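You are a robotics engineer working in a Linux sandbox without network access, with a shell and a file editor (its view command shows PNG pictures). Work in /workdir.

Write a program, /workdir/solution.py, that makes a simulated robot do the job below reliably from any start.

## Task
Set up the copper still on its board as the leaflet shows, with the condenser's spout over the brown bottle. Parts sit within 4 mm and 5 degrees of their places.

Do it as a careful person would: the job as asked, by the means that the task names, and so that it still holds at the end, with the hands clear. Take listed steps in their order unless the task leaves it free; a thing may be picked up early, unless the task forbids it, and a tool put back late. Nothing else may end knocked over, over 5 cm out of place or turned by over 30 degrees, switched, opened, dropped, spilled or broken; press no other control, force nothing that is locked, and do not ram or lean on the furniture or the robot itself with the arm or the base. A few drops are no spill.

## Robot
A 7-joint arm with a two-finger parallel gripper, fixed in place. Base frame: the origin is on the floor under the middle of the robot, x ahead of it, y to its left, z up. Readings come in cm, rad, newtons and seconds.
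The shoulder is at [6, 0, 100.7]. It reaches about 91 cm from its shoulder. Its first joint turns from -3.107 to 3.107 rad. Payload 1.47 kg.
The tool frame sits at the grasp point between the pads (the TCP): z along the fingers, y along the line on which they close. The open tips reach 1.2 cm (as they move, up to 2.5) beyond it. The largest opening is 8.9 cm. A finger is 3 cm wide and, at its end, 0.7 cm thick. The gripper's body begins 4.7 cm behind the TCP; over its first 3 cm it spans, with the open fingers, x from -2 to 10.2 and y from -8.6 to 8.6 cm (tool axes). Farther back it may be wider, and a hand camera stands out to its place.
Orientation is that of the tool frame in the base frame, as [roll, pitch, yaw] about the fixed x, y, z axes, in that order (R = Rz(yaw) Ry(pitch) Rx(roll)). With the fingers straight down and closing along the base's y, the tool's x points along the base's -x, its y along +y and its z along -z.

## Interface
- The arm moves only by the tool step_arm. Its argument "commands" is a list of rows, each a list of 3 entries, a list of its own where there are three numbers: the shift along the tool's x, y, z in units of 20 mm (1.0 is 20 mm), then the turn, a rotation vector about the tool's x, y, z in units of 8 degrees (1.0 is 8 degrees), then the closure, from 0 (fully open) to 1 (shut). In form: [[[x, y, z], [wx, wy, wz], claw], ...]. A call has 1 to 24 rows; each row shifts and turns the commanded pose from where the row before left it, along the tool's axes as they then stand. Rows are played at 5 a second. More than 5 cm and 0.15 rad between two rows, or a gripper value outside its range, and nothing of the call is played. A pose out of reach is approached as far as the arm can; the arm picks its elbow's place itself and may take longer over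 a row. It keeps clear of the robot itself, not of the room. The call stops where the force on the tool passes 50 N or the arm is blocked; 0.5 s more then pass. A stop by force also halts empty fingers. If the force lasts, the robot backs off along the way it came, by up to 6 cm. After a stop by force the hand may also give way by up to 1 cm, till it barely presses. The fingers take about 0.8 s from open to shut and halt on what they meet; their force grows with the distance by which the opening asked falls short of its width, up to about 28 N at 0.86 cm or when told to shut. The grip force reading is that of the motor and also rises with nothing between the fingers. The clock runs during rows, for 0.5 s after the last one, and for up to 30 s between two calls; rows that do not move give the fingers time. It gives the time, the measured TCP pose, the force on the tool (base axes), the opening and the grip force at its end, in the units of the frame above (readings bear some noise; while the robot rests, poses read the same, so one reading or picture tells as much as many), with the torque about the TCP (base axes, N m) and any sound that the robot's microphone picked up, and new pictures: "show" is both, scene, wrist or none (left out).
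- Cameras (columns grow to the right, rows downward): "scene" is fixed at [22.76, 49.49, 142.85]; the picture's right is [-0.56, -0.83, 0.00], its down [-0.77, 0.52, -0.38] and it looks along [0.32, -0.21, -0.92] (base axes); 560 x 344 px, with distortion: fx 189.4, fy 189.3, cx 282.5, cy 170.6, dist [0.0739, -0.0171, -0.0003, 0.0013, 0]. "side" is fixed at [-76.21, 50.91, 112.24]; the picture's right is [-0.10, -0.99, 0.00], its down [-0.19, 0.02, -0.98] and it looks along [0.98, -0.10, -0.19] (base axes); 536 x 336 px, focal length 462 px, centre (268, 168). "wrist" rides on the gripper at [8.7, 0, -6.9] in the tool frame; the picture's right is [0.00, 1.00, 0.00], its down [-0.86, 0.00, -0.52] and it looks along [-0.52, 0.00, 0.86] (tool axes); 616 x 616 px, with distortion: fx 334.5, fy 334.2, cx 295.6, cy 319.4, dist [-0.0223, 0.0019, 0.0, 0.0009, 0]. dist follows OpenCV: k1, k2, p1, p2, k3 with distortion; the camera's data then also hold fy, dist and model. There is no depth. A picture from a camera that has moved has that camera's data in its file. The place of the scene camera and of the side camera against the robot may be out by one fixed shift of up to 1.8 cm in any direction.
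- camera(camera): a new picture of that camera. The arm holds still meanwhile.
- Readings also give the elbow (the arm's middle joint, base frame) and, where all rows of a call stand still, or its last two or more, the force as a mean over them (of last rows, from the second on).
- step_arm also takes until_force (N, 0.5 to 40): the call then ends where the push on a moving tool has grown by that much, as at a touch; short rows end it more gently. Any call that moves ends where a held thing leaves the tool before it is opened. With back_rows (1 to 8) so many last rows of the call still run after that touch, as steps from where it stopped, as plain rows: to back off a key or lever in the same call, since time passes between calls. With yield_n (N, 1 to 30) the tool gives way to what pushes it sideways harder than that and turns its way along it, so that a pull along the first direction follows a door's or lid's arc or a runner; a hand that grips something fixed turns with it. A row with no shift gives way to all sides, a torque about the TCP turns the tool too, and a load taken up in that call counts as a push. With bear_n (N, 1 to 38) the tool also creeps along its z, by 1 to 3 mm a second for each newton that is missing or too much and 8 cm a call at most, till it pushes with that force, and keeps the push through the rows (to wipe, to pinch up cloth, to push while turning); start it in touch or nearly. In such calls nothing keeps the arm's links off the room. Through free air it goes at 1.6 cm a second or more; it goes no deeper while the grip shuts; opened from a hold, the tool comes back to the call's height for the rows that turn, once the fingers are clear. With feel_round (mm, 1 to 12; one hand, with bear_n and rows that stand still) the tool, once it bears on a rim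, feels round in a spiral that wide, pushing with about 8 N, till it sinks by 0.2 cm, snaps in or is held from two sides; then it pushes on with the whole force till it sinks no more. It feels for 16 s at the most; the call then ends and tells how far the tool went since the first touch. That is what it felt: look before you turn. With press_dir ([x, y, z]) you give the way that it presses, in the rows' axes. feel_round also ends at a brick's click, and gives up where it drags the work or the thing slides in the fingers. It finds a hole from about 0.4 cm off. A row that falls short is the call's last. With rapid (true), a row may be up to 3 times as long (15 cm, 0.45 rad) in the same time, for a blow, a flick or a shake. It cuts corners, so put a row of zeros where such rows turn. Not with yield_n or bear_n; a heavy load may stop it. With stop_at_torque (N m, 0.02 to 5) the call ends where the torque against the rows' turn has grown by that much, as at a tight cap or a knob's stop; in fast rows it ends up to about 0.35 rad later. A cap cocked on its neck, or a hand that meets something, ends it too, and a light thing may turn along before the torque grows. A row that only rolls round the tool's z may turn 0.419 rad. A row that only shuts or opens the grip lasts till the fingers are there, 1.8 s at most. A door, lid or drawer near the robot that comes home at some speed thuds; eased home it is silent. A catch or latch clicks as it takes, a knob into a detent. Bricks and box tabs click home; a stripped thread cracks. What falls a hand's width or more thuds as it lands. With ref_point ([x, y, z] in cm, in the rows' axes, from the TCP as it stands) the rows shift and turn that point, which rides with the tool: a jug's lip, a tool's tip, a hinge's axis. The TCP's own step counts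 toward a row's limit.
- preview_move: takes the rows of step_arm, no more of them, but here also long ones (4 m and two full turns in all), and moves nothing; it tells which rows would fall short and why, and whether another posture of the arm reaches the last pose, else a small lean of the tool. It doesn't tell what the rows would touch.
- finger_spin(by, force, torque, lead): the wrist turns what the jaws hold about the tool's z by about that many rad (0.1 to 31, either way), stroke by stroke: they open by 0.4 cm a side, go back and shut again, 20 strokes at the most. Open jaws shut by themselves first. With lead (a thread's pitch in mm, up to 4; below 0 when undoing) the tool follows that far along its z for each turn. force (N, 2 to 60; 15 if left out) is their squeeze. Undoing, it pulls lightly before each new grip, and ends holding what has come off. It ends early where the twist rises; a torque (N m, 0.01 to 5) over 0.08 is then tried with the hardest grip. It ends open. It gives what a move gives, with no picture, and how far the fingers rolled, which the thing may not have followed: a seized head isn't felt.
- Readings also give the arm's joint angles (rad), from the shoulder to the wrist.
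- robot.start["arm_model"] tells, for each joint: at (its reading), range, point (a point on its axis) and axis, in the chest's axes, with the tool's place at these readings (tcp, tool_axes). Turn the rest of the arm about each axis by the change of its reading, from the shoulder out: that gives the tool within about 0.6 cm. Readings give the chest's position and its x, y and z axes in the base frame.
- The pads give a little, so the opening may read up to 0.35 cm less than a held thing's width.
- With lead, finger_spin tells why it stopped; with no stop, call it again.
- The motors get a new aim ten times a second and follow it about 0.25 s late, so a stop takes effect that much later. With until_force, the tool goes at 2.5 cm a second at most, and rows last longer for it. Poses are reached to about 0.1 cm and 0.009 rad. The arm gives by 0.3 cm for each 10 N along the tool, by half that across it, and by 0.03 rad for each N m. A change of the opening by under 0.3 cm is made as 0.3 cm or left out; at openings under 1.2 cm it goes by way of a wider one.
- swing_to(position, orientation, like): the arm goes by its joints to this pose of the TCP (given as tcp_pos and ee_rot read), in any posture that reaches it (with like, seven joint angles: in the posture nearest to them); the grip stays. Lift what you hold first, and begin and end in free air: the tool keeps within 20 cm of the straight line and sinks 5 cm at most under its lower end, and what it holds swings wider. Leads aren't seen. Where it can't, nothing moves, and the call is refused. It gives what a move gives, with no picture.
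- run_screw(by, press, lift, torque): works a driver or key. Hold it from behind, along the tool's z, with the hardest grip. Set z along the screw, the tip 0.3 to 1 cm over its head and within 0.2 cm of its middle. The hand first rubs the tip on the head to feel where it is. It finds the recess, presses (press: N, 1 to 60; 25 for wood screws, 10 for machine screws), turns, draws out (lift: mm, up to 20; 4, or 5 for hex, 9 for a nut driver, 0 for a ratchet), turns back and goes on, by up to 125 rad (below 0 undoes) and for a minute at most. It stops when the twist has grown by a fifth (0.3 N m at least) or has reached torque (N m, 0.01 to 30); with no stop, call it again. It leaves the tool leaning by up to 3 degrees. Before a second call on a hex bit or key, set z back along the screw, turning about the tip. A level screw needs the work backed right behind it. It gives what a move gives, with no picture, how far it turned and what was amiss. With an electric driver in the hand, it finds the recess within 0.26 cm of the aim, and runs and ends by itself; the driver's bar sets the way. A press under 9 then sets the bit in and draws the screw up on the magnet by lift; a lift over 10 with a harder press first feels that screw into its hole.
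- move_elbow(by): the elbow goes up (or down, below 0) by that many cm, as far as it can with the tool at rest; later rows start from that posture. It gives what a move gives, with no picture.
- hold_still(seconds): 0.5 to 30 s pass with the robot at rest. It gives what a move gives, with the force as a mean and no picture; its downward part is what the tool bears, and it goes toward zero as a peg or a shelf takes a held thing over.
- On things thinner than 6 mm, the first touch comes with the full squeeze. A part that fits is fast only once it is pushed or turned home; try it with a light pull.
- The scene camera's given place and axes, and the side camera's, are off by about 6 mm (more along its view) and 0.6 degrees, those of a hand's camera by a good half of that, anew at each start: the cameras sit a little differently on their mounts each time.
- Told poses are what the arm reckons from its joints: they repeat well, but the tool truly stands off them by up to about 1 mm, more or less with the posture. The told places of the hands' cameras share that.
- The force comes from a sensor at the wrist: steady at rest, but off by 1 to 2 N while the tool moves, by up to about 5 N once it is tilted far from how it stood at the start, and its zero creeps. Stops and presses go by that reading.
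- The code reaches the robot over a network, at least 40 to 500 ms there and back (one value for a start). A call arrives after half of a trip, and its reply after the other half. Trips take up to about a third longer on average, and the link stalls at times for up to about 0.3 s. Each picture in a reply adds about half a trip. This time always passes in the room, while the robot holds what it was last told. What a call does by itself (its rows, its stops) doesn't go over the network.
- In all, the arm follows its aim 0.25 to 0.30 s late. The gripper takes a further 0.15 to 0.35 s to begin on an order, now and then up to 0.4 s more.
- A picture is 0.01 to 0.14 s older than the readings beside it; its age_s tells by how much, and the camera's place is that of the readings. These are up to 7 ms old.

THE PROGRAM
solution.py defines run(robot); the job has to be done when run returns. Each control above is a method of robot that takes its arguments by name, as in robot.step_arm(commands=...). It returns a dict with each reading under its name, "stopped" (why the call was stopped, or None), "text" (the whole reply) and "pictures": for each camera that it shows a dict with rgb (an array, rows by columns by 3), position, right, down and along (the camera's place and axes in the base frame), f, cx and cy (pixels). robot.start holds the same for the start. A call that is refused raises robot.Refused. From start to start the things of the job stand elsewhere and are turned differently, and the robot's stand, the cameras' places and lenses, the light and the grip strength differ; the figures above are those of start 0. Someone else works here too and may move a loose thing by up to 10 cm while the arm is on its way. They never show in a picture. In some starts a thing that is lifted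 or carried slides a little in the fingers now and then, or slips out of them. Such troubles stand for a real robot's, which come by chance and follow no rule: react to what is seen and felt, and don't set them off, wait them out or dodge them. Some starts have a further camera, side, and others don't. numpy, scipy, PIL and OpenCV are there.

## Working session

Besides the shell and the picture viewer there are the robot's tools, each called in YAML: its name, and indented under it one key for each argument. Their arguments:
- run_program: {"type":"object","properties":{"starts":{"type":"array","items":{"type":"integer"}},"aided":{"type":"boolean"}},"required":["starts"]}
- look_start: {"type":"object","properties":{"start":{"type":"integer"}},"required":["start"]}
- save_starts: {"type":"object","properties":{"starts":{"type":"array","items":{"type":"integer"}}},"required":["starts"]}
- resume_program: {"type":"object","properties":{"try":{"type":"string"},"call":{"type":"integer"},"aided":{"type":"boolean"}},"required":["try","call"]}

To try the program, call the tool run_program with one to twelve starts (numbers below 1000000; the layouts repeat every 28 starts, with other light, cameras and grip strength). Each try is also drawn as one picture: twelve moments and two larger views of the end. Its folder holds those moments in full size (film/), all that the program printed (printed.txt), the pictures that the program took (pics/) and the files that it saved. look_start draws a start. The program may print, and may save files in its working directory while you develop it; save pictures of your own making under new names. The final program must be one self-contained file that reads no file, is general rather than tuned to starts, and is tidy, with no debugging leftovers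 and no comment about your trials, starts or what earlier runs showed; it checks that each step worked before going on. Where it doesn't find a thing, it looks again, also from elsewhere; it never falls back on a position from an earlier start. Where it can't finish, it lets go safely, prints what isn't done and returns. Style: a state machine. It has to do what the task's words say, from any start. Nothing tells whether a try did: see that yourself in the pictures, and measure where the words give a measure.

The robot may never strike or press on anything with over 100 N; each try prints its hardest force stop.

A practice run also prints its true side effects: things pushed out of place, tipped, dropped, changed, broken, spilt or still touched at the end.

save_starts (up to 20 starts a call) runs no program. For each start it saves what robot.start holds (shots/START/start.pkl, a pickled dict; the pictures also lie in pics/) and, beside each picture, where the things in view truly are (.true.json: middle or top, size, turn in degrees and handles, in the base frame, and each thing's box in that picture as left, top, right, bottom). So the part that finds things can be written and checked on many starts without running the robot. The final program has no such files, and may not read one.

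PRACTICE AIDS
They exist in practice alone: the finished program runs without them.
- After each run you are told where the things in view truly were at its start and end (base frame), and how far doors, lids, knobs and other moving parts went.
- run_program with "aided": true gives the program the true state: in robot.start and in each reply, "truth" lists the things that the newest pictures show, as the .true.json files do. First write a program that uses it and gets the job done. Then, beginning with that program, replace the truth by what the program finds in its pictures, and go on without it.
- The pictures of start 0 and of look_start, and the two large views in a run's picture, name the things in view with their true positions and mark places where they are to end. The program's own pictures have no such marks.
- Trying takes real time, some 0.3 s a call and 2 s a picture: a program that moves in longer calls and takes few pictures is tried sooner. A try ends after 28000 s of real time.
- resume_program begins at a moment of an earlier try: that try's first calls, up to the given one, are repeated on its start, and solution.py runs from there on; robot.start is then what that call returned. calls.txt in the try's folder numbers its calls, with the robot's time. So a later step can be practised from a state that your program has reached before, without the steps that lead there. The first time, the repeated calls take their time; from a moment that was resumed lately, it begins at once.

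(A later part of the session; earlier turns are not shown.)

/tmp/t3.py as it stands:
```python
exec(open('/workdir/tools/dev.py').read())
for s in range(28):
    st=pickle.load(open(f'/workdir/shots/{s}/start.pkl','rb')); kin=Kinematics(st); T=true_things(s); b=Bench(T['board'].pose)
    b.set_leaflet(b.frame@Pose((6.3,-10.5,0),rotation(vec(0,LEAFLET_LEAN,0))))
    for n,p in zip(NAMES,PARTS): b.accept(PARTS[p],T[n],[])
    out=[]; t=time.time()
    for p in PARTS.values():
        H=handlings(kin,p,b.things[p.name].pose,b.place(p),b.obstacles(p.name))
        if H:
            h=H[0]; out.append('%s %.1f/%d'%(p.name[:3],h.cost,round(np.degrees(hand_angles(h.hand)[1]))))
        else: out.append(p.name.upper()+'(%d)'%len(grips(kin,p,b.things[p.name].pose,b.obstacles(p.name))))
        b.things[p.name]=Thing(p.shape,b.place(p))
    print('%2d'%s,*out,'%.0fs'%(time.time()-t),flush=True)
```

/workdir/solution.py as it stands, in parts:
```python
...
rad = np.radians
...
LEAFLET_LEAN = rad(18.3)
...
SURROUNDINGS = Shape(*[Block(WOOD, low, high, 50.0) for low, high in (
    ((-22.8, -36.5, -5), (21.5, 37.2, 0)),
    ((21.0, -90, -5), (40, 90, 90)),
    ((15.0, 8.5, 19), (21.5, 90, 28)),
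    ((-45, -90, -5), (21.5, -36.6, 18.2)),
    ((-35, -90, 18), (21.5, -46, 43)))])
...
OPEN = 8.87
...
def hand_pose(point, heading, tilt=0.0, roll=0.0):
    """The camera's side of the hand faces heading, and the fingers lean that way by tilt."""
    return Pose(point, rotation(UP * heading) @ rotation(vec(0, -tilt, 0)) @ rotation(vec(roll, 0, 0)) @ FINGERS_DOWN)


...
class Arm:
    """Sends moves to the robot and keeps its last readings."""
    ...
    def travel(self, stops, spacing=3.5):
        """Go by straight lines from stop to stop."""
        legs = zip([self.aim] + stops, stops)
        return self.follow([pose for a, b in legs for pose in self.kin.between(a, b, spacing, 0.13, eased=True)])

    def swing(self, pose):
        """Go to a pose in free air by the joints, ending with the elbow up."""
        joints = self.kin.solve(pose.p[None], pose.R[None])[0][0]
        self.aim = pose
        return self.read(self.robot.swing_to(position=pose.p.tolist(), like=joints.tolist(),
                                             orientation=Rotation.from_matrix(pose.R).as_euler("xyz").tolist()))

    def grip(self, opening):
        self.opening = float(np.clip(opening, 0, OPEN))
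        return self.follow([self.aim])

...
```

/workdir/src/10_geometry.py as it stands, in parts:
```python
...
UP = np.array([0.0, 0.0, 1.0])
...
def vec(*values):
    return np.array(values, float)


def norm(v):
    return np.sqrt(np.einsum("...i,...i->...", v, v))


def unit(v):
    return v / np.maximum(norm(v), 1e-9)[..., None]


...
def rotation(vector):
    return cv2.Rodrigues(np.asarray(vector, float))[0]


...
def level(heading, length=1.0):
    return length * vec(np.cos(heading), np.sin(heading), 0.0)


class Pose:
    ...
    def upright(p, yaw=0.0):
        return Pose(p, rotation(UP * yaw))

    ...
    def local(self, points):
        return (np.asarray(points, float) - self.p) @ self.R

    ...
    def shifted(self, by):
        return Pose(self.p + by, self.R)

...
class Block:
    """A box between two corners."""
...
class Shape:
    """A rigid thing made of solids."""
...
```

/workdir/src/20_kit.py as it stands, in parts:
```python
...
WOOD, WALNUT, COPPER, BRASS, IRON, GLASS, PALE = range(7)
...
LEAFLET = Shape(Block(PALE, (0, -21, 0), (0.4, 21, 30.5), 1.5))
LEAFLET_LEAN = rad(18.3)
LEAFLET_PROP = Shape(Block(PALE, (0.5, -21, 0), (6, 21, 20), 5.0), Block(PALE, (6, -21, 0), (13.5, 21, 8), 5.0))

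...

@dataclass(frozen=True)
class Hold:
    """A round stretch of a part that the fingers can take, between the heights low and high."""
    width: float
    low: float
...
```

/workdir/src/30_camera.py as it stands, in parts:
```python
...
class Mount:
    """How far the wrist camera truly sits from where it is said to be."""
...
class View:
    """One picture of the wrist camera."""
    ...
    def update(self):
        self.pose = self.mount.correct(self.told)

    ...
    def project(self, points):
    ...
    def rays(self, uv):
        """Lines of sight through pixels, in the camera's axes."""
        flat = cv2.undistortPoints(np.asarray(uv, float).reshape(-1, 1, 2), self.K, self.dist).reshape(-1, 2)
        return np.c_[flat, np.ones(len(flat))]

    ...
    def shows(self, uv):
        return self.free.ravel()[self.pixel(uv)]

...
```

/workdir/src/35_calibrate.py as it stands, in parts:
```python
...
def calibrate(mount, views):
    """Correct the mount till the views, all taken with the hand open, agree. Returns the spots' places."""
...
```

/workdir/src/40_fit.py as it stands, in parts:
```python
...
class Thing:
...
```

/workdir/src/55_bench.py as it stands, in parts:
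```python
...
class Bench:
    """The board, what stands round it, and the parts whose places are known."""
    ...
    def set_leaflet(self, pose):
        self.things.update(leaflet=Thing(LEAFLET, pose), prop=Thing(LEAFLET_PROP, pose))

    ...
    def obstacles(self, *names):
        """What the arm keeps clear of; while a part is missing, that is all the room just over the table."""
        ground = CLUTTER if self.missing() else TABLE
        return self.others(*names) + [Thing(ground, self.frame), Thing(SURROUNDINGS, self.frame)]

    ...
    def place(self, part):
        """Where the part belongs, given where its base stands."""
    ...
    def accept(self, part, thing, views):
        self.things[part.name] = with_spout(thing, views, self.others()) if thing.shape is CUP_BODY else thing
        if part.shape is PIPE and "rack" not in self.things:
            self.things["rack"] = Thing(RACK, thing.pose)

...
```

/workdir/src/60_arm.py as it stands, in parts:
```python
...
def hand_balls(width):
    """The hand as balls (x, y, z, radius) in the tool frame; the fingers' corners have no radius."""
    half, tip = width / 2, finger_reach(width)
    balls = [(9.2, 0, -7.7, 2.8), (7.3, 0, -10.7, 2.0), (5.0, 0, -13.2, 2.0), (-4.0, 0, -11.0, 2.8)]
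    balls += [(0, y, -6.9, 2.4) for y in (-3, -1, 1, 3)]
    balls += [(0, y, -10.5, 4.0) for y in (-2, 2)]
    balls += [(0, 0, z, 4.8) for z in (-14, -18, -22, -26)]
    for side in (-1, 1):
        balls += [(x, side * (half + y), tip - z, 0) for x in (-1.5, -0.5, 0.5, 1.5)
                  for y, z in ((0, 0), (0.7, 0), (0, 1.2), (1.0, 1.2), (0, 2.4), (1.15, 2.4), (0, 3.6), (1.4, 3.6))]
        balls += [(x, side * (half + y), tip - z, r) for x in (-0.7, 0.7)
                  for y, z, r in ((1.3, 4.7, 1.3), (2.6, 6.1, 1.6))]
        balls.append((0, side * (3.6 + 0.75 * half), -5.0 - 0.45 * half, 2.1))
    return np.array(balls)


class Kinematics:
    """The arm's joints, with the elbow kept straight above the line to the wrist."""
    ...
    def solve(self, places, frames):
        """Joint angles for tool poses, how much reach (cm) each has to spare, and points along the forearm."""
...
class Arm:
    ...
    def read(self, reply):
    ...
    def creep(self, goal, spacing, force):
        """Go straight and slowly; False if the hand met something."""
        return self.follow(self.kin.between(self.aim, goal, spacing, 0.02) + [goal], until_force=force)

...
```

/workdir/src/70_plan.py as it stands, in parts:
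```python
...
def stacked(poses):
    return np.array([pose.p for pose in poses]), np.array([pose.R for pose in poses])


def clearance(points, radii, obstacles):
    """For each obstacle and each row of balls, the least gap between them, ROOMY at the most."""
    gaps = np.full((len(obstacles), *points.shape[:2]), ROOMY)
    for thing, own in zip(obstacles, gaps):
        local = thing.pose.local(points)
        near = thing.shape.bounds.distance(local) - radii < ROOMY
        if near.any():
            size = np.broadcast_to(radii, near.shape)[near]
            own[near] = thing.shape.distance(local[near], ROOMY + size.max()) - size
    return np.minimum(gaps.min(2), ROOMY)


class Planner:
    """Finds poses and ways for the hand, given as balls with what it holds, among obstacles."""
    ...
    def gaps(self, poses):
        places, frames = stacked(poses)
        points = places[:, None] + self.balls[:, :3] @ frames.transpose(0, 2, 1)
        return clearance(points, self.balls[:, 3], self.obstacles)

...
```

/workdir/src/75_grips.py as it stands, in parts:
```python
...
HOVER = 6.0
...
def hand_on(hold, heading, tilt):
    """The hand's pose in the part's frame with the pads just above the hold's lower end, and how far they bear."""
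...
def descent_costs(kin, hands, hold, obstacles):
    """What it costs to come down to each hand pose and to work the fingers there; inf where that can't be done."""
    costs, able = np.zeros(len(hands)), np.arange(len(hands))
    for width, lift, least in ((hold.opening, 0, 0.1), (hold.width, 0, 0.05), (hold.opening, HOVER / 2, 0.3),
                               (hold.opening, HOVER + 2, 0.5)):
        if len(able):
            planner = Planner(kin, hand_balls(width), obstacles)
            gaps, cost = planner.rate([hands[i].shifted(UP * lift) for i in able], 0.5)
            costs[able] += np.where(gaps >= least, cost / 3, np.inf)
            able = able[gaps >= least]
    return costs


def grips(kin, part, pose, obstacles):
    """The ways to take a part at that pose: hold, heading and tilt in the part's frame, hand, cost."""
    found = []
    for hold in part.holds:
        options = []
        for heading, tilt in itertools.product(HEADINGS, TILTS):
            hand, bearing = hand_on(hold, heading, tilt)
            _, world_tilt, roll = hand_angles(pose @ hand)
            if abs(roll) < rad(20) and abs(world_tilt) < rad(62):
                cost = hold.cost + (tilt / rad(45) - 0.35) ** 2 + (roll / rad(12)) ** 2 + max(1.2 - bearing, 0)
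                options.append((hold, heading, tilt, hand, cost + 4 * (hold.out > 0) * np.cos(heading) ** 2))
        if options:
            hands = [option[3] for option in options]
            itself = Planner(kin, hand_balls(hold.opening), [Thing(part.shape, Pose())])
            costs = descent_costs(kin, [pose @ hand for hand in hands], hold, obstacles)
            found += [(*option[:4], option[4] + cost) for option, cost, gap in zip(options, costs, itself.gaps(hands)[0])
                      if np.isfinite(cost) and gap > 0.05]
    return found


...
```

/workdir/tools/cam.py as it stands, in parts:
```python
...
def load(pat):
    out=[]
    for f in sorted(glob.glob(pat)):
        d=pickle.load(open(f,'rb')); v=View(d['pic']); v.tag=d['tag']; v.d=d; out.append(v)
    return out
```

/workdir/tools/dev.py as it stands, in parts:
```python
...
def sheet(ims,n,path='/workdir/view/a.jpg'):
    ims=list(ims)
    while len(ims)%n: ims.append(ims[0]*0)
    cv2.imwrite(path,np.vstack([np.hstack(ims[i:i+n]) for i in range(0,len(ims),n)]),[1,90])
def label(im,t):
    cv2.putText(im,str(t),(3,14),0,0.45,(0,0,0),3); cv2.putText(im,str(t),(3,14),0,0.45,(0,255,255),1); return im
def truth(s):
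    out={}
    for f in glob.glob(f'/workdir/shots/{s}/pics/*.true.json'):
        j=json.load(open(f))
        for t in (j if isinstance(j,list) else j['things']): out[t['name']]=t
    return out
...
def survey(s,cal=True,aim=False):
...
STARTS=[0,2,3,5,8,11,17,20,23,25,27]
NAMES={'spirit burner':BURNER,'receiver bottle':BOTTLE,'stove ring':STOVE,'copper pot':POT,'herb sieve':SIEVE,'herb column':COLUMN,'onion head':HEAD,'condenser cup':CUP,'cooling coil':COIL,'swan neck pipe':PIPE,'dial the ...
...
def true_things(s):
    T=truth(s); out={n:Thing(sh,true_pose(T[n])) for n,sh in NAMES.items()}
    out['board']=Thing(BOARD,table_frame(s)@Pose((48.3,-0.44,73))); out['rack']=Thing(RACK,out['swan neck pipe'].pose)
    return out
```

```bash
cd /workdir; cat > /tmp/t4.py <<'E'
exec(open('/workdir/tools/dev.py').read())
for s,name in [(0,'column'),(3,'column'),(4,'column'),(8,'column'),(10,'column'),(23,'column'),(27,'column'),(11,'column'),(12,'column'),(25,'column'),(25,'head'),(1,'thermometer'),(20,'thermometer'),(5,'burner'),(27,'burner'),(21,'bottle'),(26,'stove')]:
    st=pickle.load(open(f'/workdir/shots/{s}/start.pkl','rb')); kin=Kinematics(st); T=true_things(s); b=Bench(T['board'].pose)
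    b.set_leaflet(b.frame@Pose((6.3,-10.5,0),rotation(vec(0,LEAFLET_LEAN,0))))
    for n,p in zip(NAMES,PARTS): b.accept(PARTS[p],T[n],[])
    for p in PARTS.values():
        if p.name==name: break
        b.things[p.name]=Thing(p.shape,b.place(p))
    pose=b.things[name].pose; ob=b.obstacles(name); names=[n for n in b.things if n!=name]+['table','surr']; hold=p.holds[0]
    O=list(itertools.product(HEADINGS,TILTS[:-2])); hands=[Pose(pose.p,b.frame.R)@hand_on(hold,*o)[0] for o in O]
    G=np.minimum.reduce([Planner(kin,hand_balls(hold.opening),ob).gaps([h.shifted(UP*l) for h in hands]) for l in (0,3,8)])
    j,sp,fa=kin.solve(*stacked(hands)); F=clearance(fa,np.array(6.),ob); G2=np.minimum(G,F)
    g=np.where(sp>0.5,G2.min(0),-99); i=g.argmax()
    print(s,name,b.frame.local(pose.p)[:2].round(1),'dist %.0f'%norm(pose.p-kin.shoulder),'reach',(sp>0.5).sum(),'free',(G.min(0)>.1).sum(),'best',np.degrees(O[i]).round(),'%.1f'%g[i],[(names[k],G[k,i].round(1),F[k,i].round(1)) for k in np.argsort(G2[:,i])[:3]])
E
python /tmp/t4.py | sed 's/np.float64//g'
```

```text
0 column [18.2 20.3] dist 89 reach 8 free 0 best [ 0. 40.] -4.5 [('surr', (-4.5), (3.0)), ('prop', (1.4), (3.0)), ('leaflet', (1.4), (3.0))]
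3 column [11.8 14.4] dist 68 reach 206 free 0 best [310.  60.] 0.0 [('prop', (0.0), (3.0)), ('leaflet', (0.0), (3.0)), ('head', (0.4), (3.0))]
4 column [14.  17.9] dist 74 reach 159 free 4 best [320.  60.] 0.3 [('head', (0.3), (3.0)), ('surr', (0.4), (3.0)), ('table', (2.9), (3.0))]
8 column [13.2 15.3] dist 69 reach 204 free 4 best [300.  60.] 0.4 [('head', (0.4), (3.0)), ('surr', (0.4), (3.0)), ('prop', (1.4), (3.0))]
10 column [16.4 22.3] dist 80 reach 73 free 0 best [330.  60.] -1.7 [('surr', (-1.7), (3.0)), ('head', (-0.5), (3.0)), ('table', (2.9), (3.0))]
23 column [16.  16.3] dist 81 reach 54 free 0 best [330.  60.] -1.3 [('surr', (-1.3), (3.0)), ('leaflet', (0.9), (3.0)), ('prop', (0.9), (3.0))]
27 column [17.8 16.4] dist 74 reach 158 free 0 best [180. -30.] -3.3 [('surr', (-3.3), (3.0)), ('prop', (-2.5), (3.0)), ('head', (-1.1), (3.0))]
11 column [ 9.7 14.3] dist 73 reach 161 free 2 best [300.  50.] 0.7 [('head', (0.7), (3.0)), ('pot', (0.8), (3.0)), ('leaflet', (0.9), (3.0))]
12 column [12.3 15.3] dist 68 reach 206 free 5 best [300.  60.] 0.6 [('surr', (0.6), (3.0)), ('prop', (1.3), (3.0)), ('leaflet', (1.3), (3.0))]
25 column [12.8 17.7] dist 83 reach 37 free 4 best [160. -30.] 0.5 [('leaflet', (0.5), (3.0)), ('prop', (0.6), (3.0)), ('surr', (0.8), (3.0))]
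25 head [13.1 28. ] dist 86 reach 24 free 14 best [330.  60.] 1.5 [('surr', (1.5), (3.0)), ('plank', (3.0), (3.0)), ('stand', (3.0), (3.0))]
1 thermometer [-6.6  6.5] dist 46 reach 206 free 0 best [160. -15.] -0.3 [('head', (-0.3), (3.0)), ('pot', (-0.3), (3.0)), ('stove', (-0.2), (3.0))]
20 thermometer [-6.2 -0.3] dist 52 reach 217 free 6 best [160. -15.] -0.8 [('rack', (-0.8), (3.0)), ('pot', (-0.7), (3.0)), ('plank', (0.0), (3.0))]
5 burner [16.6 20. ] dist 83 reach 41 free 0 best [180. -30.] -2.0 [('surr', (-2.0), (3.0)), ('column', (-1.2), (3.0)), ('table', (1.2), (3.0))]
27 burner [11.7 25.7] dist 72 reach 175 free 1 best [160. -30.] -0.2 [('stove', (-0.2), (3.0)), ('table', (1.2), (3.0)), ('head', (2.1), (3.0))]
21 bottle [ -3.4 -34.4] dist 67 reach 209 free 0 best [260.  50.] -0.1 [('surr', (-0.1), (3.0)), ('coil', (0.4), (3.0)), ('stand', (3.0), (3.0))]
26 stove [14.6 19.4] dist 78 reach 95 free 0 best [180. -30.] -0.5 [('surr', (-0.5), (3.0)), ('prop', (-0.2), (3.0)), ('leaflet', (-0.2), (3.0))]
```

```bash
cd /workdir; cat > /tmp/t5.py <<'E'
exec(open('/workdir/tools/dev.py').read())
def lines(im,v,F,shape,col):
    for sol in shape.solids:
        lo,hi=sol.box
        for ax in range(3):
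            o=[k for k in range(3) if k!=ax]
            for a in (0,1):
                for b_ in (0,1):
                    p=np.zeros((200,3)); p[:,ax]=np.linspace(lo[ax],hi[ax],200); p[:,o[0]]=sol.box[a,o[0]]; p[:,o[1]]=sol.box[b_,o[1]]
                    P=F(p); c=v.pose.local(P); ok=(c[:,2]>3)&(norm(c[:,:2])<1.4*c[:,2])
                    for u in v.project(P)[ok]: cv2.circle(im,tuple(u.round().astype(int).tolist()),1,col,-1)
ims=[]
C=[]
for s in STARTS:
    m,V=survey(s); F=true_things(s)['board'].pose
    for i,v in enumerate(V):
        P=F([(17,12,22),(17,20,22),(17,28,22),(20,15,10),(15,11,5)]); n=v.shows(v.project(P)).sum()
        C.append((n,s,i,F.local(v.pose.p).round()))
C.sort(key=lambda c:-c[0]); print(C[:14])
for n,s,i,_ in [C[0],C[3]]:
    m,V=survey(s); v=V[i]; F=true_things(s)['board'].pose; im=(255*(v.rgb[::-1,::-1,::-1]/255.)**0.7).astype(np.uint8)[::-1,::-1].copy()
    lines(im,v,F,SURROUNDINGS,(0,255,0)); ims.append(label(im[::-1,::-1].copy(),(s,i)))
sheet(ims,2)
E
python /tmp/t5.py
```

```text
[(np.int64(5), 8, 2, array([-3., 14., 48.])), (np.int64(4), 3, 1, array([-5., 15., 48.])), (np.int64(4), 23, 5, array([ 3., 18., 37.])), (np.int64(3), 0, 7, array([ 3., 18., 36.])), (np.int64(3), 2, 7, array([ 3., 18., 37.])), (np.int64(3), 2, 9, array([ 7.,  9., 37.])), (np.int64(3), 3, 3, array([ 6.,  9., 36.])), (np.int64(3), 3, 5, array([ 3., 18., 36.])), (np.int64(3), 5, 3, array([ 6.,  9., 37.])), (np.int64(3), 5, 5, array([ 3., 18., 37.])), (np.int64(3), 8, 3, array([ 6.,  9., 37.])), (np.int64(3), 8, 5, array([ 2., 19., 37.])), (np.int64(3), 11, 7, array([ 2., 18., 37.])), (np.int64(3), 11, 9, array([ 1., 16., 37.]))]
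```

View /workdir/view/a.jpg

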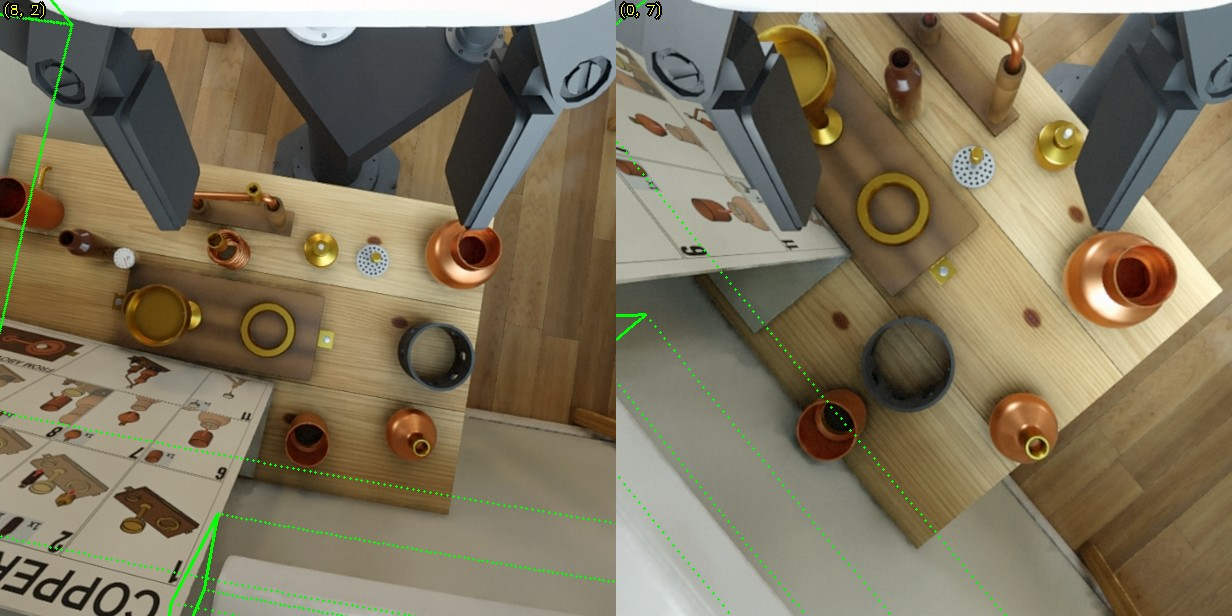

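```bash
cd /workdir; cat > /tmp/probe.py <<'E'


import pickle
def run(robot):
    arm = Arm(robot); kin = arm.kin; views = []
    def pic(tag):
        r = robot.camera(camera="wrist")
        views.append(dict(pic=r['pictures']['wrist'], tag=tag, pose=(arm.pose.p, arm.pose.R), aim=(arm.aim.p, arm.aim.R), width=arm.width))
    a = arm.aim
    arm.travel([Pose(a.p * [1, 1, 0] + UP * max(116, a.p[2]), a.R)])
    H = lambda p, h, t, r=0: hand_pose(vec(*p), rad(h), rad(t), rad(r))
    arm.swing(H((45, -20, 112), -25, 30))
    arm.travel([H((45, -24, 100), -60, 60)]); pic('counter')
    arm.travel([H((52, -26, 104), -80, 30)]); pic('counter')
    arm.travel([H((45, -20, 112), -25, 30), H((45, 22, 112), 20, 30)])
    arm.travel([H((57, 20, 108), 0, 35)]); pic('sill')
    arm.travel([H((54, 22, 98), 0, 80)]); pic('sill')
    arm.travel([H((54, 24, 89), 0, 82)]); pic('sill')
    arm.travel([H((57, 24, 92), -45, 65)]); pic('prop')
    arm.travel([H((57, 22, 90), -75, 55)]); pic('prop')
    arm.travel([H((54, 24, 98), 0, 75)])
    pickle.dump(dict(views=views), open('data.pkl', 'wb'))
    arm.grip(0)
    def touch(tag, start, by):
        arm.travel([start])
        ok = arm.creep(start.shifted(vec(*by)), 0.3, 3)
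        print(tag, 'free' if ok else 'hit', np.round(arm.pose.p, 2), np.round(arm.force, 1), np.round(arm.torque, 2), flush=True)
        arm.travel([start])
    touch('tip sill', H((60, 24, 98), 0, 75), (8, 0, 0))
    touch('tip wall', H((60, 24, 88), 0, 80), (9, 0, 0))
    arm.travel([H((50, 24, 92), 0, 60)])
    for h in (0, 90, 175):
        arm.travel([H((46, 26, 96), h, 0)])
        for z in (94, 90, 86, 83):
            x0 = 49 if h == 0 else 54
            touch('h%d z%d' % (h, z), H((x0, 26, z), h, 0), (9, 0, 0))
    arm.travel([H((45, 22, 112), 20, 30)])
E
cat src/[1-7]*.py /tmp/probe.py > solution.py; python - <<'E'
exec(open('/workdir/tools/dev.py').read())
for s in (1,):
    print({n:t['centre'] for n,t in truth(s).items()})
E
```

```text
{'spirit burner': [37.9, 18.3, 75.1], 'stove ring': [46.7, 28.8, 75.8], 'copper pot': [33.6, 29.1, 76.9], 'herb sieve': [39.3, -7.6, 74.8], 'herb column': [56.8, 16.3, 75.6], 'onion head': [58.8, 26.1, 76.6], 'receiver bottle': [47.5, -32.1, 76.6], 'condenser cup': [36.8, -24.4, 76.3], 'cooling coil': [48.4, -23.7, 77.5], 'swan neck pipe': [32.8, -0.1, 79.7], 'dial thermometer': [41.7, 6.1, 74.8], 'still leaflet': [61.6, -11.0, 87.5]}
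```

```bash
cd /workdir; sed -i 's/(94, 90, 86, 83)/(94, 90.5, 87, 84)/' /tmp/probe.py; cat src/[1-7]*.py /tmp/probe.py > solution.py
```

```text
(no output)
```

run_program:
  starts: [1]
  aided: true

```text
start 1: the program ran to its end; ended at 162 s after 71 calls; force stops 1, the hardest at 50 N; side effects: none; picture: runs/010_start1/film.png
truly, at the start (base frame, cm): spirit burner middle [37.9, 18.3, 75.1], turned 3.0 degrees; stove ring middle [46.7, 28.8, 75.8], turned 91.0 degrees; copper pot middle [33.6, 29.1, 76.9], turned -97.0 degrees; herb sieve middle [39.3, -7.6, 74.8], turned 48.0 degrees; herb column middle [56.8, 16.3, 75.6], turned 151.0 degrees; onion head middle [58.8, 26.1, 76.6], turned -102.0 degrees; receiver bottle middle [47.5, -32.1, 76.6], turned 1.0 degrees; condenser cup middle [36.8, -24.4, 76.3], turned 0.0 degrees; cooling coil middle [48.4, -23.7, 77.5], turned 63.0 degrees; swan neck pipe middle [32.8, -0.1, 79.7], turned -90.0 degrees; dial thermometer middle [41.7, 6.1, 74.8], turned 92.0 degrees; still leaflet middle [61.6, -11.0, 87.5], turned -90.0 degrees
truly, at the end (base frame, cm): spirit burner middle [37.9, 18.3, 75.1], turned 3.0 degrees; stove ring middle [46.7, 28.8, 75.8], turned 91.0 degrees; copper pot middle [33.6, 29.1, 76.9], turned -97.0 degrees; herb sieve middle [39.3, -7.6, 74.8], turned 48.0 degrees; herb column middle [56.8, 16.3, 75.6], turned 151.0 degrees; onion head middle [58.8, 26.1, 76.6], turned -102.0 degrees; receiver bottle middle [47.5, -32.1, 76.6], turned 1.0 degrees; condenser cup middle [36.8, -24.4, 76.3], turned 0.0 degrees; cooling coil middle [48.4, -23.7, 77.5], turned 63.0 degrees; swan neck pipe middle [32.8, -0.1, 79.7], turned -90.0 degrees; dial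 thermometer middle [41.7, 6.1, 74.8], turned 92.0 degrees
truly, parts that move: kettle lid turns from 0 (shut) to 82 (open) degrees: -0 at the start, -0 to -0 on the way, -0 at the end; kettle switch turns from 0 (shut) to 14 (open) degrees: 0 at the start, 0 to 0 on the way, 0 at the end
tip sill hit [61.67 27.   98.97] [-0.6  0.8  0.7] [-0.06  0.07 -0.14]
tip wall hit [67.31 24.02 88.  ] [-0.1  1.1  0.9] [-0.03  0.13 -0.18]
h0 z94 free [58.   25.95 93.93] [-0.1  0.   0. ] [ 0.01 -0.02  0.  ]
h0 z90 hit [53.76 25.99 90.53] [-0.1  0.1  0. ] [-0.02 -0.01  0.  ]
h0 z87 hit [53.13 26.01 86.99] [ 0.2 -0.4  0.5] [0.06 0.04 0.  ]
h0 z84 free [57.91 26.01 83.86] [-1.3 -0.5 -1.1] [ 0.07 -0.08  0.  ]
h90 z94 hit [58.78 26.01 93.92] [-0.1 -0.2 -0.3] [ 0.04 -0.02  0.  ]
h90 z90 hit [58.87 25.91 90.5 ] [-0.1 -0.5  0. ] [ 0.08 -0.02  0.  ]
h90 z87 hit [58.87 26.08 86.9 ] [ 0.  -0.1 -0.2] [0.03 0.01 0.  ]
h90 z84 hit [59.09 26.07 84.1 ] [-0.2 -0.4  0.3] [ 0.07 -0.02  0.  ]
h175 z94 hit [62.36 26.1  94.01] [-0.3 -0.6  0. ] [ 0.09 -0.04  0.  ]
h175 z90 hit [61.36 26.06 90.56] [-2.  -0.9  1.3] [ 0.13 -0.19  0.04]
h175 z87 hit [58.24 26.04 86.99] [-0.3 -0.3  0.3] [ 0.06 -0.04 -0.01]
h175 z84 hit [58.34 26.04 83.89] [-1.3 -0.7  0.6] [ 0.11 -0.19 -0.01]
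```

```bash
cd /workdir; cut -c1-220 runs/010_start1/calls.txt | head -34; cat > /tmp/t6.py <<'E'
exec(open('/workdir/tools/dev.py').read())
d=pickle.load(open('/workdir/runs/010_start1/data.pkl','rb'))
ims=[]
for x in d['views']:
    print(x['tag'],x['pose'][0],x['aim'][0]); ims.append(label(cv2.resize((255*(x['pic']['rgb'][::-1,::-1,::-1]/255.)**0.75).astype(np.uint8),(440,440),interpolation=cv2.INTER_AREA),len(ims)))
sheet(ims,4)
E
python /tmp/t6.py
```

```text
1 1.8 s step_arm
2 5.3 s swing_to
3 7.8 s step_arm
4 7.9 s camera
5 10.0 s step_arm
6 10.1 s camera
7 15.6 s step_arm
8 17.5 s step_arm
9 17.6 s camera
10 20.1 s step_arm
11 20.2 s camera
12 21.9 s step_arm
13 22.0 s camera
14 24.6 s step_arm
15 24.7 s camera
16 26.3 s step_arm
17 26.4 s camera
18 29.8 s step_arm
19 31.6 s step_arm
20 33.1 s step_arm
21 36.1 s step_arm
22 38.3 s step_arm
23 40.0 s step_arm
24 45.4 s step_arm
25 46.4 s step_arm
26 48.1 s step_arm
27 49.9 s step_arm
28 52.8 s step_arm
29 54.2 s step_arm
30 59.6 s step_arm
31 61.7 s step_arm
32 63.3 s step_arm
33 64.6 s step_arm
34 68.7 s step_arm
counter [ 44.98 -24.05 100.  ] [ 45. -24. 100.]
counter [ 52.02 -25.94 104.02] [ 52. -26. 104.]
sill [ 57.08  20.03 108.03] [ 57.  20. 108.]
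sill [53.99 22.01 97.95] [54. 22. 98.]
sill [54.06 24.07 88.95] [54. 24. 89.]
prop [57.05 24.1  91.94] [57. 24. 92.]
prop [56.86 22.85 91.03] [57. 22. 90.]
```

View /workdir/view/a.jpg

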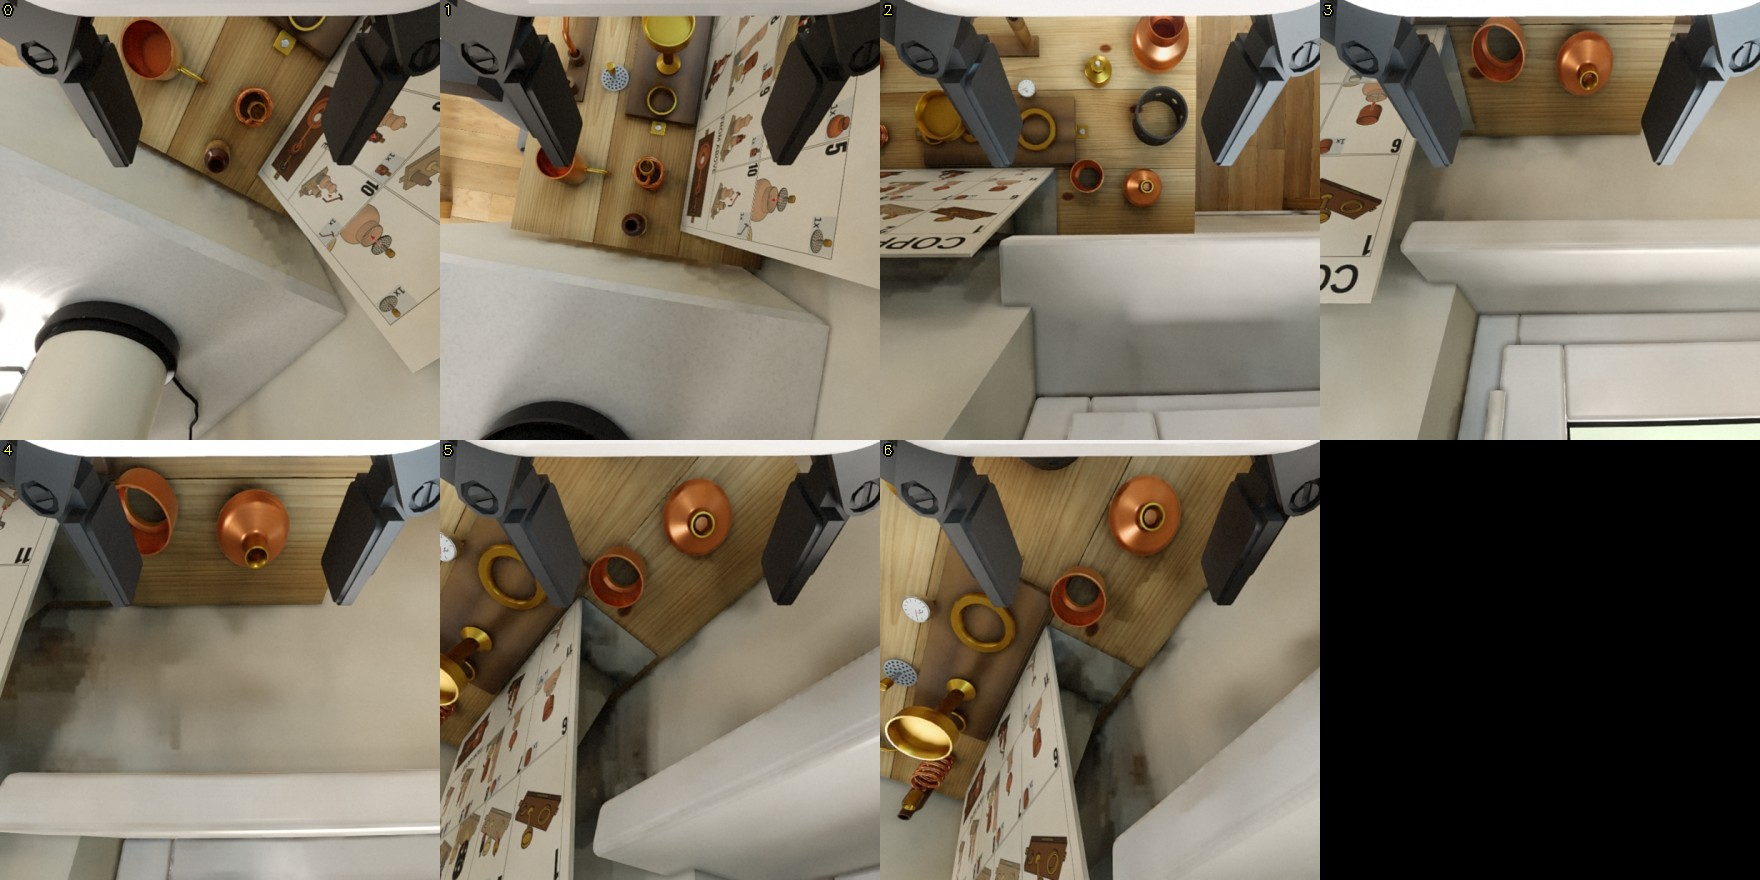

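```bash
cd /workdir; cat > /tmp/t7.py <<'E'
exec(open('/workdir/tools/dev.py').read())
d=pickle.load(open('/workdir/runs/010_start1/data.pkl','rb')); m=Mount()
V=[View(x['pic'],Pose(*x['pose']),x['width'],m) for x in d['views']]
calibrate(m,V); print(m.error*[1000,1000,1000,1,1,1])
def ray(i,u,v):
    u=u-440*(i%4); v=v-440*(i//4); uv=615-np.array([(u+.5)*1.4-.5,(v+.5)*1.4-.5]); return V[i].pose.p, unit(V[i].rays(uv)[0]@V[i].pose.R.T)
def tri(tag,*obs,drop=None):
    A=np.zeros((3,3)); b=np.zeros(3); R=[]
    for o in obs:
        p,r=ray(*o)
        if drop is not None: p=p.copy(); r=r.copy(); p[drop]=0; r[drop]=0; r=unit(r)
        M=np.eye(3)-np.outer(r,r); A+=M; b+=M@p; R.append((p,M))
    x=np.linalg.lstsq(A,b,rcond=None)[0]; print(tag,x,[round(float(norm(M@(x-p))),2) for p,M in R])
tri('sill low front',(3,1540,221),(4,220,772),drop=1)
tri('sill top front',(3,1540,251),(4,220,836),(2,1100,239),drop=1)
tri('sill end',(3,1402,250),(2,1001,243),(5,595,850))
tri('reveal corner',(3,1456,286),(2,1031,308))
tri('frame foot',(3,1478,315),(2,1036,397))
tri('counter corner',(0,344,316),(1,828,325))
tri('counter edge top',(0,20,160),(1,480,263),drop=0)
tri('counter edge low',(0,20,146),(1,480,256),drop=0)
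tri('leaflet top left',(2,973,256),(3,1398,303))
tri('leaflet foot',(2,1056,169),(5,582,600),(6,1049,626))
tri('foot back',(5,657,657),(6,1142,667))
tri('leaflet top right',(0,412,372),(1,878,287))
def onz(i,u,v,z):
    p,r=ray(i,u,v); return p+r*(z-p[2])/r[2]
print('kettle',[onz(0,u,v,92) for u,v in ((38,350),(100,303),(178,350))], 'table edge',onz(1,600,246,73),onz(2,1193,233,73))
E
python /tmp/t7.py
```

```text
[-1.57 -0.06 11.84  0.16  0.    0.2 ]
sill low front [64.54  0.   94.88] [0.0, 0.0]
sill top front [63.9   0.   98.13] [0.09, 0.07, 0.05]
sill end [64.23 10.51 97.76] [0.06, 0.07, 0.05]
reveal corner [69.91 13.06 98.19] [0.03, 0.03]
frame foot [78.44 13.13 98.07] [0.0, 0.0]
counter corner [ 69.42 -37.96  91.17] [0.09, 0.09]
counter edge top [  0.   -38.29  88.42] [0.0, 0.0]
counter edge low [  0.   -38.15  86.34] [0.0, 0.0]
leaflet top left [ 64.47  11.02 101.95] [0.67, 0.67]
leaflet foot [55.37 10.8  75.12] [0.15, 0.14, 0.13]
foot back [62.49 17.32 87.2 ] [0.23, 0.23]
leaflet top right [ 63.82 -31.86 101.98] [0.02, 0.02]
kettle [array([ 37.35, -62.54,  92.  ]), array([ 42.25, -49.23,  92.  ]), array([ 53.63, -53.15,  92.  ])] table edge [ 41.79 -36.89  73.  ] [67.52 36.37 73.  ]
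```

```bash
cd /workdir; cat > /tmp/probe.py <<'E'


def run(robot):
    arm = Arm(robot); kin = arm.kin
    a = arm.aim
    arm.travel([Pose(a.p * [1, 1, 0] + UP * max(116, a.p[2]), a.R)])
    H = lambda p, h, t, r=0: hand_pose(vec(*p), rad(h), rad(t), rad(r))
    arm.swing(H((45, 26, 112), 20, 0))
    def touch(tag, start, by):
        arm.travel([start])
        ok = arm.creep(start.shifted(vec(*by)), 0.3, 3)
        print(tag, 'free' if ok else 'hit', round(64 - arm.pose.p[0], 2), flush=True)
        arm.travel([start])
    for w, h, zs in ((0, 45, (90.5, 87)), (0, -45, (90.5, 87)), (0, 70, (87,)), (0, 135, (87, 84)), (0, -90, (87, 84)), (0, 0, (85.5, 84)), (OPEN, 90, (98, 96, 94, 91.5, 89, 86)), (4.4, 90, (98, 96, 94, 91.5, 89)), (0, 90, (98, 96))):
        arm.travel([H((46, 26, 96), h, 0)]); arm.grip(w)
        for z in zs:
            touch('w%.0f h%d z%.1f..%.1f' % (w, h, z - 95, z - 98), H((52, 26, z), h, 0), (9, 0, 0))
    arm.travel([H((45, 22, 112), 20, 30)])
E
cat src/[1-7]*.py /tmp/probe.py > solution.py
```

```text
(no output)
```

run_program:
  starts: [1]
  aided: true

```text
start 1: the program ran to its end; ended at 243 s after 99 calls; force stops 0; side effects: none; picture: runs/011_start1/film.png
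truly, at the start (base frame, cm): spirit burner middle [37.9, 18.3, 75.1], turned 3.0 degrees; stove ring middle [46.7, 28.8, 75.8], turned 91.0 degrees; copper pot middle [33.6, 29.1, 76.9], turned -97.0 degrees; herb sieve middle [39.3, -7.6, 74.8], turned 48.0 degrees; herb column middle [56.8, 16.3, 75.6], turned 151.0 degrees; onion head middle [58.8, 26.1, 76.6], turned -102.0 degrees; receiver bottle middle [47.5, -32.1, 76.6], turned 1.0 degrees; condenser cup middle [36.8, -24.4, 76.3], turned 0.0 degrees; cooling coil middle [48.4, -23.7, 77.5], turned 63.0 degrees; swan neck pipe middle [32.8, -0.1, 79.7], turned -90.0 degrees; dial thermometer middle [41.7, 6.1, 74.8], turned 92.0 degrees; still leaflet middle [61.6, -11.0, 87.5], turned -90.0 degrees
truly, at the end (base frame, cm): spirit burner middle [37.9, 18.3, 75.1], turned 3.0 degrees; stove ring middle [46.7, 28.8, 75.8], turned 91.0 degrees; copper pot middle [33.6, 29.1, 76.9], turned -97.0 degrees; herb sieve middle [39.3, -7.6, 74.8], turned 48.0 degrees; herb column middle [56.8, 16.3, 75.6], turned 151.0 degrees; onion head middle [58.8, 26.1, 76.6], turned -102.0 degrees; receiver bottle middle [47.5, -32.1, 76.6], turned 1.0 degrees; condenser cup middle [36.8, -24.4, 76.3], turned 0.0 degrees; cooling coil middle [48.4, -23.7, 77.5], turned 63.0 degrees; swan neck pipe middle [32.8, -0.1, 79.7], turned -90.0 degrees; dial thermometer middle [41.7, 6.1, 74.8], turned 92.0 degrees
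w0 h45 z-4.5..-7.5 hit 7.97
w0 h45 z-8.0..-11.0 hit 8.52
w0 h-45 z-4.5..-7.5 hit 8.0
w0 h-45 z-8.0..-11.0 hit 8.58
w0 h70 z-8.0..-11.0 hit 5.31
w0 h135 z-8.0..-11.0 hit 5.03
w0 h135 z-11.0..-14.0 hit 5.02
w0 h-90 z-8.0..-11.0 hit 5.17
w0 h-90 z-11.0..-14.0 hit 4.81
w0 h0 z-9.5..-12.5 hit 9.15
w0 h0 z-11.0..-14.0 hit 6.47
w9 h90 z3.0..0.0 hit 5.79
w9 h90 z1.0..-2.0 hit 5.88
w9 h90 z-1.0..-4.0 hit 6.99
w9 h90 z-3.5..-6.5 hit 8.63
w9 h90 z-6.0..-9.0 hit 8.69
w9 h90 z-9.0..-12.0 hit 5.01
w4 h90 z3.0..0.0 hit 3.66
w4 h90 z1.0..-2.0 hit 3.83
w4 h90 z-1.0..-4.0 hit 6.19
w4 h90 z-3.5..-6.5 hit 7.16
w4 h90 z-6.0..-9.0 hit 6.43
w0 h90 z3.0..0.0 free 3.0
w0 h90 z1.0..-2.0 free 3.03
```

```bash
cd /workdir; python - <<'E'
s=open('src/20_kit.py').read()
old=s[s.index("LEAFLET_PROP = "):s.index("\n\n@dataclass(frozen=True)\nclass Hold")]
new='''LEAFLET_FOOT = Shape(Block(PALE, (0, -21, 0), (13, 21, 0.4), 5.0))

# What the arm keeps out of, in the board's frame. The surroundings: wall, window sill, counter and what is on it.
TABLE = Shape(Block(WOOD, (-22.8, -36.5, -5), (21.5, 37.2, 0), 50.0))
CLUTTER = Shape(Block(WOOD, (-22.8, -36.5, -5), (21.5, 37.2, 13), 50.0))
SURROUNDINGS = Shape(*[Block(WOOD, low, high, 50.0) for low, high in (
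    ((21.4, -90, -5), (40, 90, 90)),
    ((15.4, 10.3, 21.7), (21.5, 90, 25.3)),
    ((-45, -90, -5), (21.5, -37.2, 18.4)),
    ((-35, -90, 18), (21.5, -46, 43)))])
'''
s=s.replace(old,new); open('src/20_kit.py','w').write(s)
s=open('src/55_bench.py').read()
s=s.replace("self.things.update(leaflet=Thing(LEAFLET, pose), prop=Thing(LEAFLET_PROP, pose))","self.things.update(leaflet=Thing(LEAFLET, pose), foot=Thing(LEAFLET_FOOT, Pose.upright(pose.p, pose.yaw)))")
open('src/55_bench.py','w').write(s)
s=open('src/60_arm.py').read()
old=s[s.index("    balls = [(9.2, 0"):s.index("    return np.array(balls)")]
new='''    balls = [(9.35, 0, -8.0, 2.1), (6.8, 0, -9.6, 1.6), (-3.8, 0, -9.8, 2.0), (-3.8, 0, -12.6, 2.0)]
    balls += [(0, y, -6.9, 2.3) for y in (-2.2, 0, 2.2)]
    balls += [(*level(angle, 3.4)[:2], -9.7, 1.8) for angle in rad(np.arange(0, 360, 36))]
    balls += [(0, 0, z, 5.2) for z in (-13, -16, -19, -22, -25)]
    base, knuckle, body = vec(half + 0.6, tip - 4.4), vec(4.1 + 0.8 * half, -4 - 0.5 * half), vec(3.2, -8.5)
    links = [base, (2 * base + knuckle) / 3, (base + 2 * knuckle) / 3, knuckle, (knuckle + body) / 2]
    for side in (-1, 1):
        balls += [(x, side * (half + y), tip - z, 0) for x in (-1.5, -0.5, 0.5, 1.5)
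                  for y, z in ((0, 0), (0.7, 0), (0, 1.1), (1.3, 1.1), (0, 2.3), (1.4, 2.3), (0, 3.5), (1.55, 3.5))]
        balls += [(x, side * y, z, 1.2) for x in (-0.8, 0.8) for y, z in links]
'''
s=s.replace(old,new); open('src/60_arm.py','w').write(s)
s=open('src/75_grips.py').read()
s=s.replace("[hands[i].shifted(UP * lift) for i in able]","[backed(hands[i], back) for i in able]").replace("for width, lift, least in","for width, back, least in").replace("(hold.opening, HOVER + 2, 0.5)","(hold.opening, HOVER, 0.5)")
s=s.replace("abs(world_tilt) < rad(62)","abs(world_tilt) < rad(76)")
open('src/75_grips.py','w').write(s)
s=open('src/70_plan.py').read()
s=s.replace('''def clearance(''','''def backed(hand, by):
    return hand.shifted(-by * hand.axis)


def clearance(''')
open('src/70_plan.py','w').write(s)
E
sed -i 's/for l in (0,3,8)/for l in (0,3,6)/; s/h.shifted(UP\*l)/backed(h,l)/; s/TILTS\[:-2\]/TILTS[:-1]/' /tmp/t4.py; python /tmp/t3.py | awk '{o=$1; for(i=2;i<=NF;i++){ if($i ~ /\(/) o=o" "$i; else if ($i ~ /\// && $i+0>2.9) o=o" "$(i-1)" "$i}; print o}'; python /tmp/t4.py | sed 's/np.float64//g'
```

```text
0 COLUMN(0)
1 THERMOMETER(0)
2 sie 3.4/0
3 col 3.5/-15 the 6.6/0
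4
5 bur 6.3/-30 hea 3.1/-30
6
7
8
9
10
11
12
13
14
15
16 sie 4.5/0
17
18
19
20 THERMOMETER(0)
21 bot 3.7/-30
22 bur 3.4/0
23 col 4.4/-30
24 the 3.4/10
25 col 3.3/40 hea 4.8/-30
26
27 bur 3.3/-15 sie 3.8/0 COLUMN(0)
0 column [18.2 20.3] dist 89 reach 8 free 15 best [ 0. 50.] 0.2 [('surr', (0.2), (3.0)), ('sieve', (3.0), (1.2)), ('pot', (3.0), (1.6))]
3 column [11.8 14.4] dist 68 reach 211 free 14 best [300.  50.] 0.5 [('leaflet', (0.5), (3.0)), ('head', (1.4), (3.0)), ('plank', (2.3), (3.0))]
4 column [14.  17.9] dist 74 reach 162 free 20 best [140. -30.] 2.9 [('surr', (2.9), (3.0)), ('leaflet', (2.9), (3.0)), ('stand', (3.0), (3.0))]
8 column [13.2 15.3] dist 69 reach 210 free 19 best [300.  50.] 1.8 [('leaflet', (1.8), (3.0)), ('head', (2.2), (3.0)), ('surr', (2.2), (3.0))]
10 column [16.4 22.3] dist 80 reach 73 free 20 best [170. -30.] 1.8 [('head', (1.8), (3.0)), ('surr', (1.8), (3.0)), ('stand', (3.0), (3.0))]
23 column [16.  16.3] dist 81 reach 55 free 10 best [320.  60.] 1.4 [('surr', (1.4), (3.0)), ('head', (1.5), (3.0)), ('leaflet', (2.9), (3.0))]
27 column [17.8 16.4] dist 74 reach 161 free 1 best [150. -30.] -0.2 [('surr', (-0.2), (3.0)), ('leaflet', (0.7), (3.0)), ('stand', (3.0), (3.0))]
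11 column [ 9.7 14.3] dist 73 reach 165 free 17 best [100. -15.] 1.2 [('leaflet', (1.2), (3.0)), ('surr', (1.4), (3.0)), ('pot', (1.4), (3.0))]
12 column [12.3 15.3] dist 68 reach 212 free 26 best [290.  50.] 1.7 [('leaflet', (1.7), (3.0)), ('plank', (2.5), (3.0)), ('surr', (2.6), (3.0))]
25 column [12.8 17.7] dist 83 reach 37 free 28 best [150. -30.] 1.9 [('head', (1.9), (3.0)), ('leaflet', (2.1), (3.0)), ('pot', (2.7), (3.0))]
25 head [13.1 28. ] dist 86 reach 24 free 57 best [180. -30.] 3.0 [('surr', (3.0), (3.0)), ('plank', (3.0), (3.0)), ('stand', (3.0), (3.0))]
1 thermometer [-6.6  6.5] dist 46 reach 212 free 10 best [160. -15.] -0.2 [('stove', (-0.2), (3.0)), ('pot', (-0.0), (3.0)), ('big ring', (0.8), (3.0))]
20 thermometer [-6.2 -0.3] dist 52 reach 235 free 6 best [10. 10.] -0.1 [('plank', (-0.1), (3.0)), ('cup', (0.2), (3.0)), ('coil', (0.9), (3.0))]
5 burner [16.6 20. ] dist 83 reach 41 free 5 best [160. -30.] 0.6 [('stove', (0.6), (3.0)), ('column', (0.7), (3.0)), ('table', (1.2), (3.0))]
27 burner [11.7 25.7] dist 72 reach 178 free 60 best [130. -15.] 1.2 [('table', (1.2), (3.0)), ('surr', (1.8), (3.0)), ('stove', (1.9), (3.0))]
21 bottle [ -3.4 -34.4] dist 67 reach 215 free 2 best [260.  50.] 0.4 [('coil', (0.4), (3.0)), ('surr', (0.5), (3.0)), ('stand', (3.0), (3.0))]
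26 stove [14.6 19.4] dist 78 reach 97 free 16 best [150. -30.] 1.9 [('head', (1.9), (3.0)), ('leaflet', (2.4), (3.0)), ('surr', (2.5), (3.0))]
```

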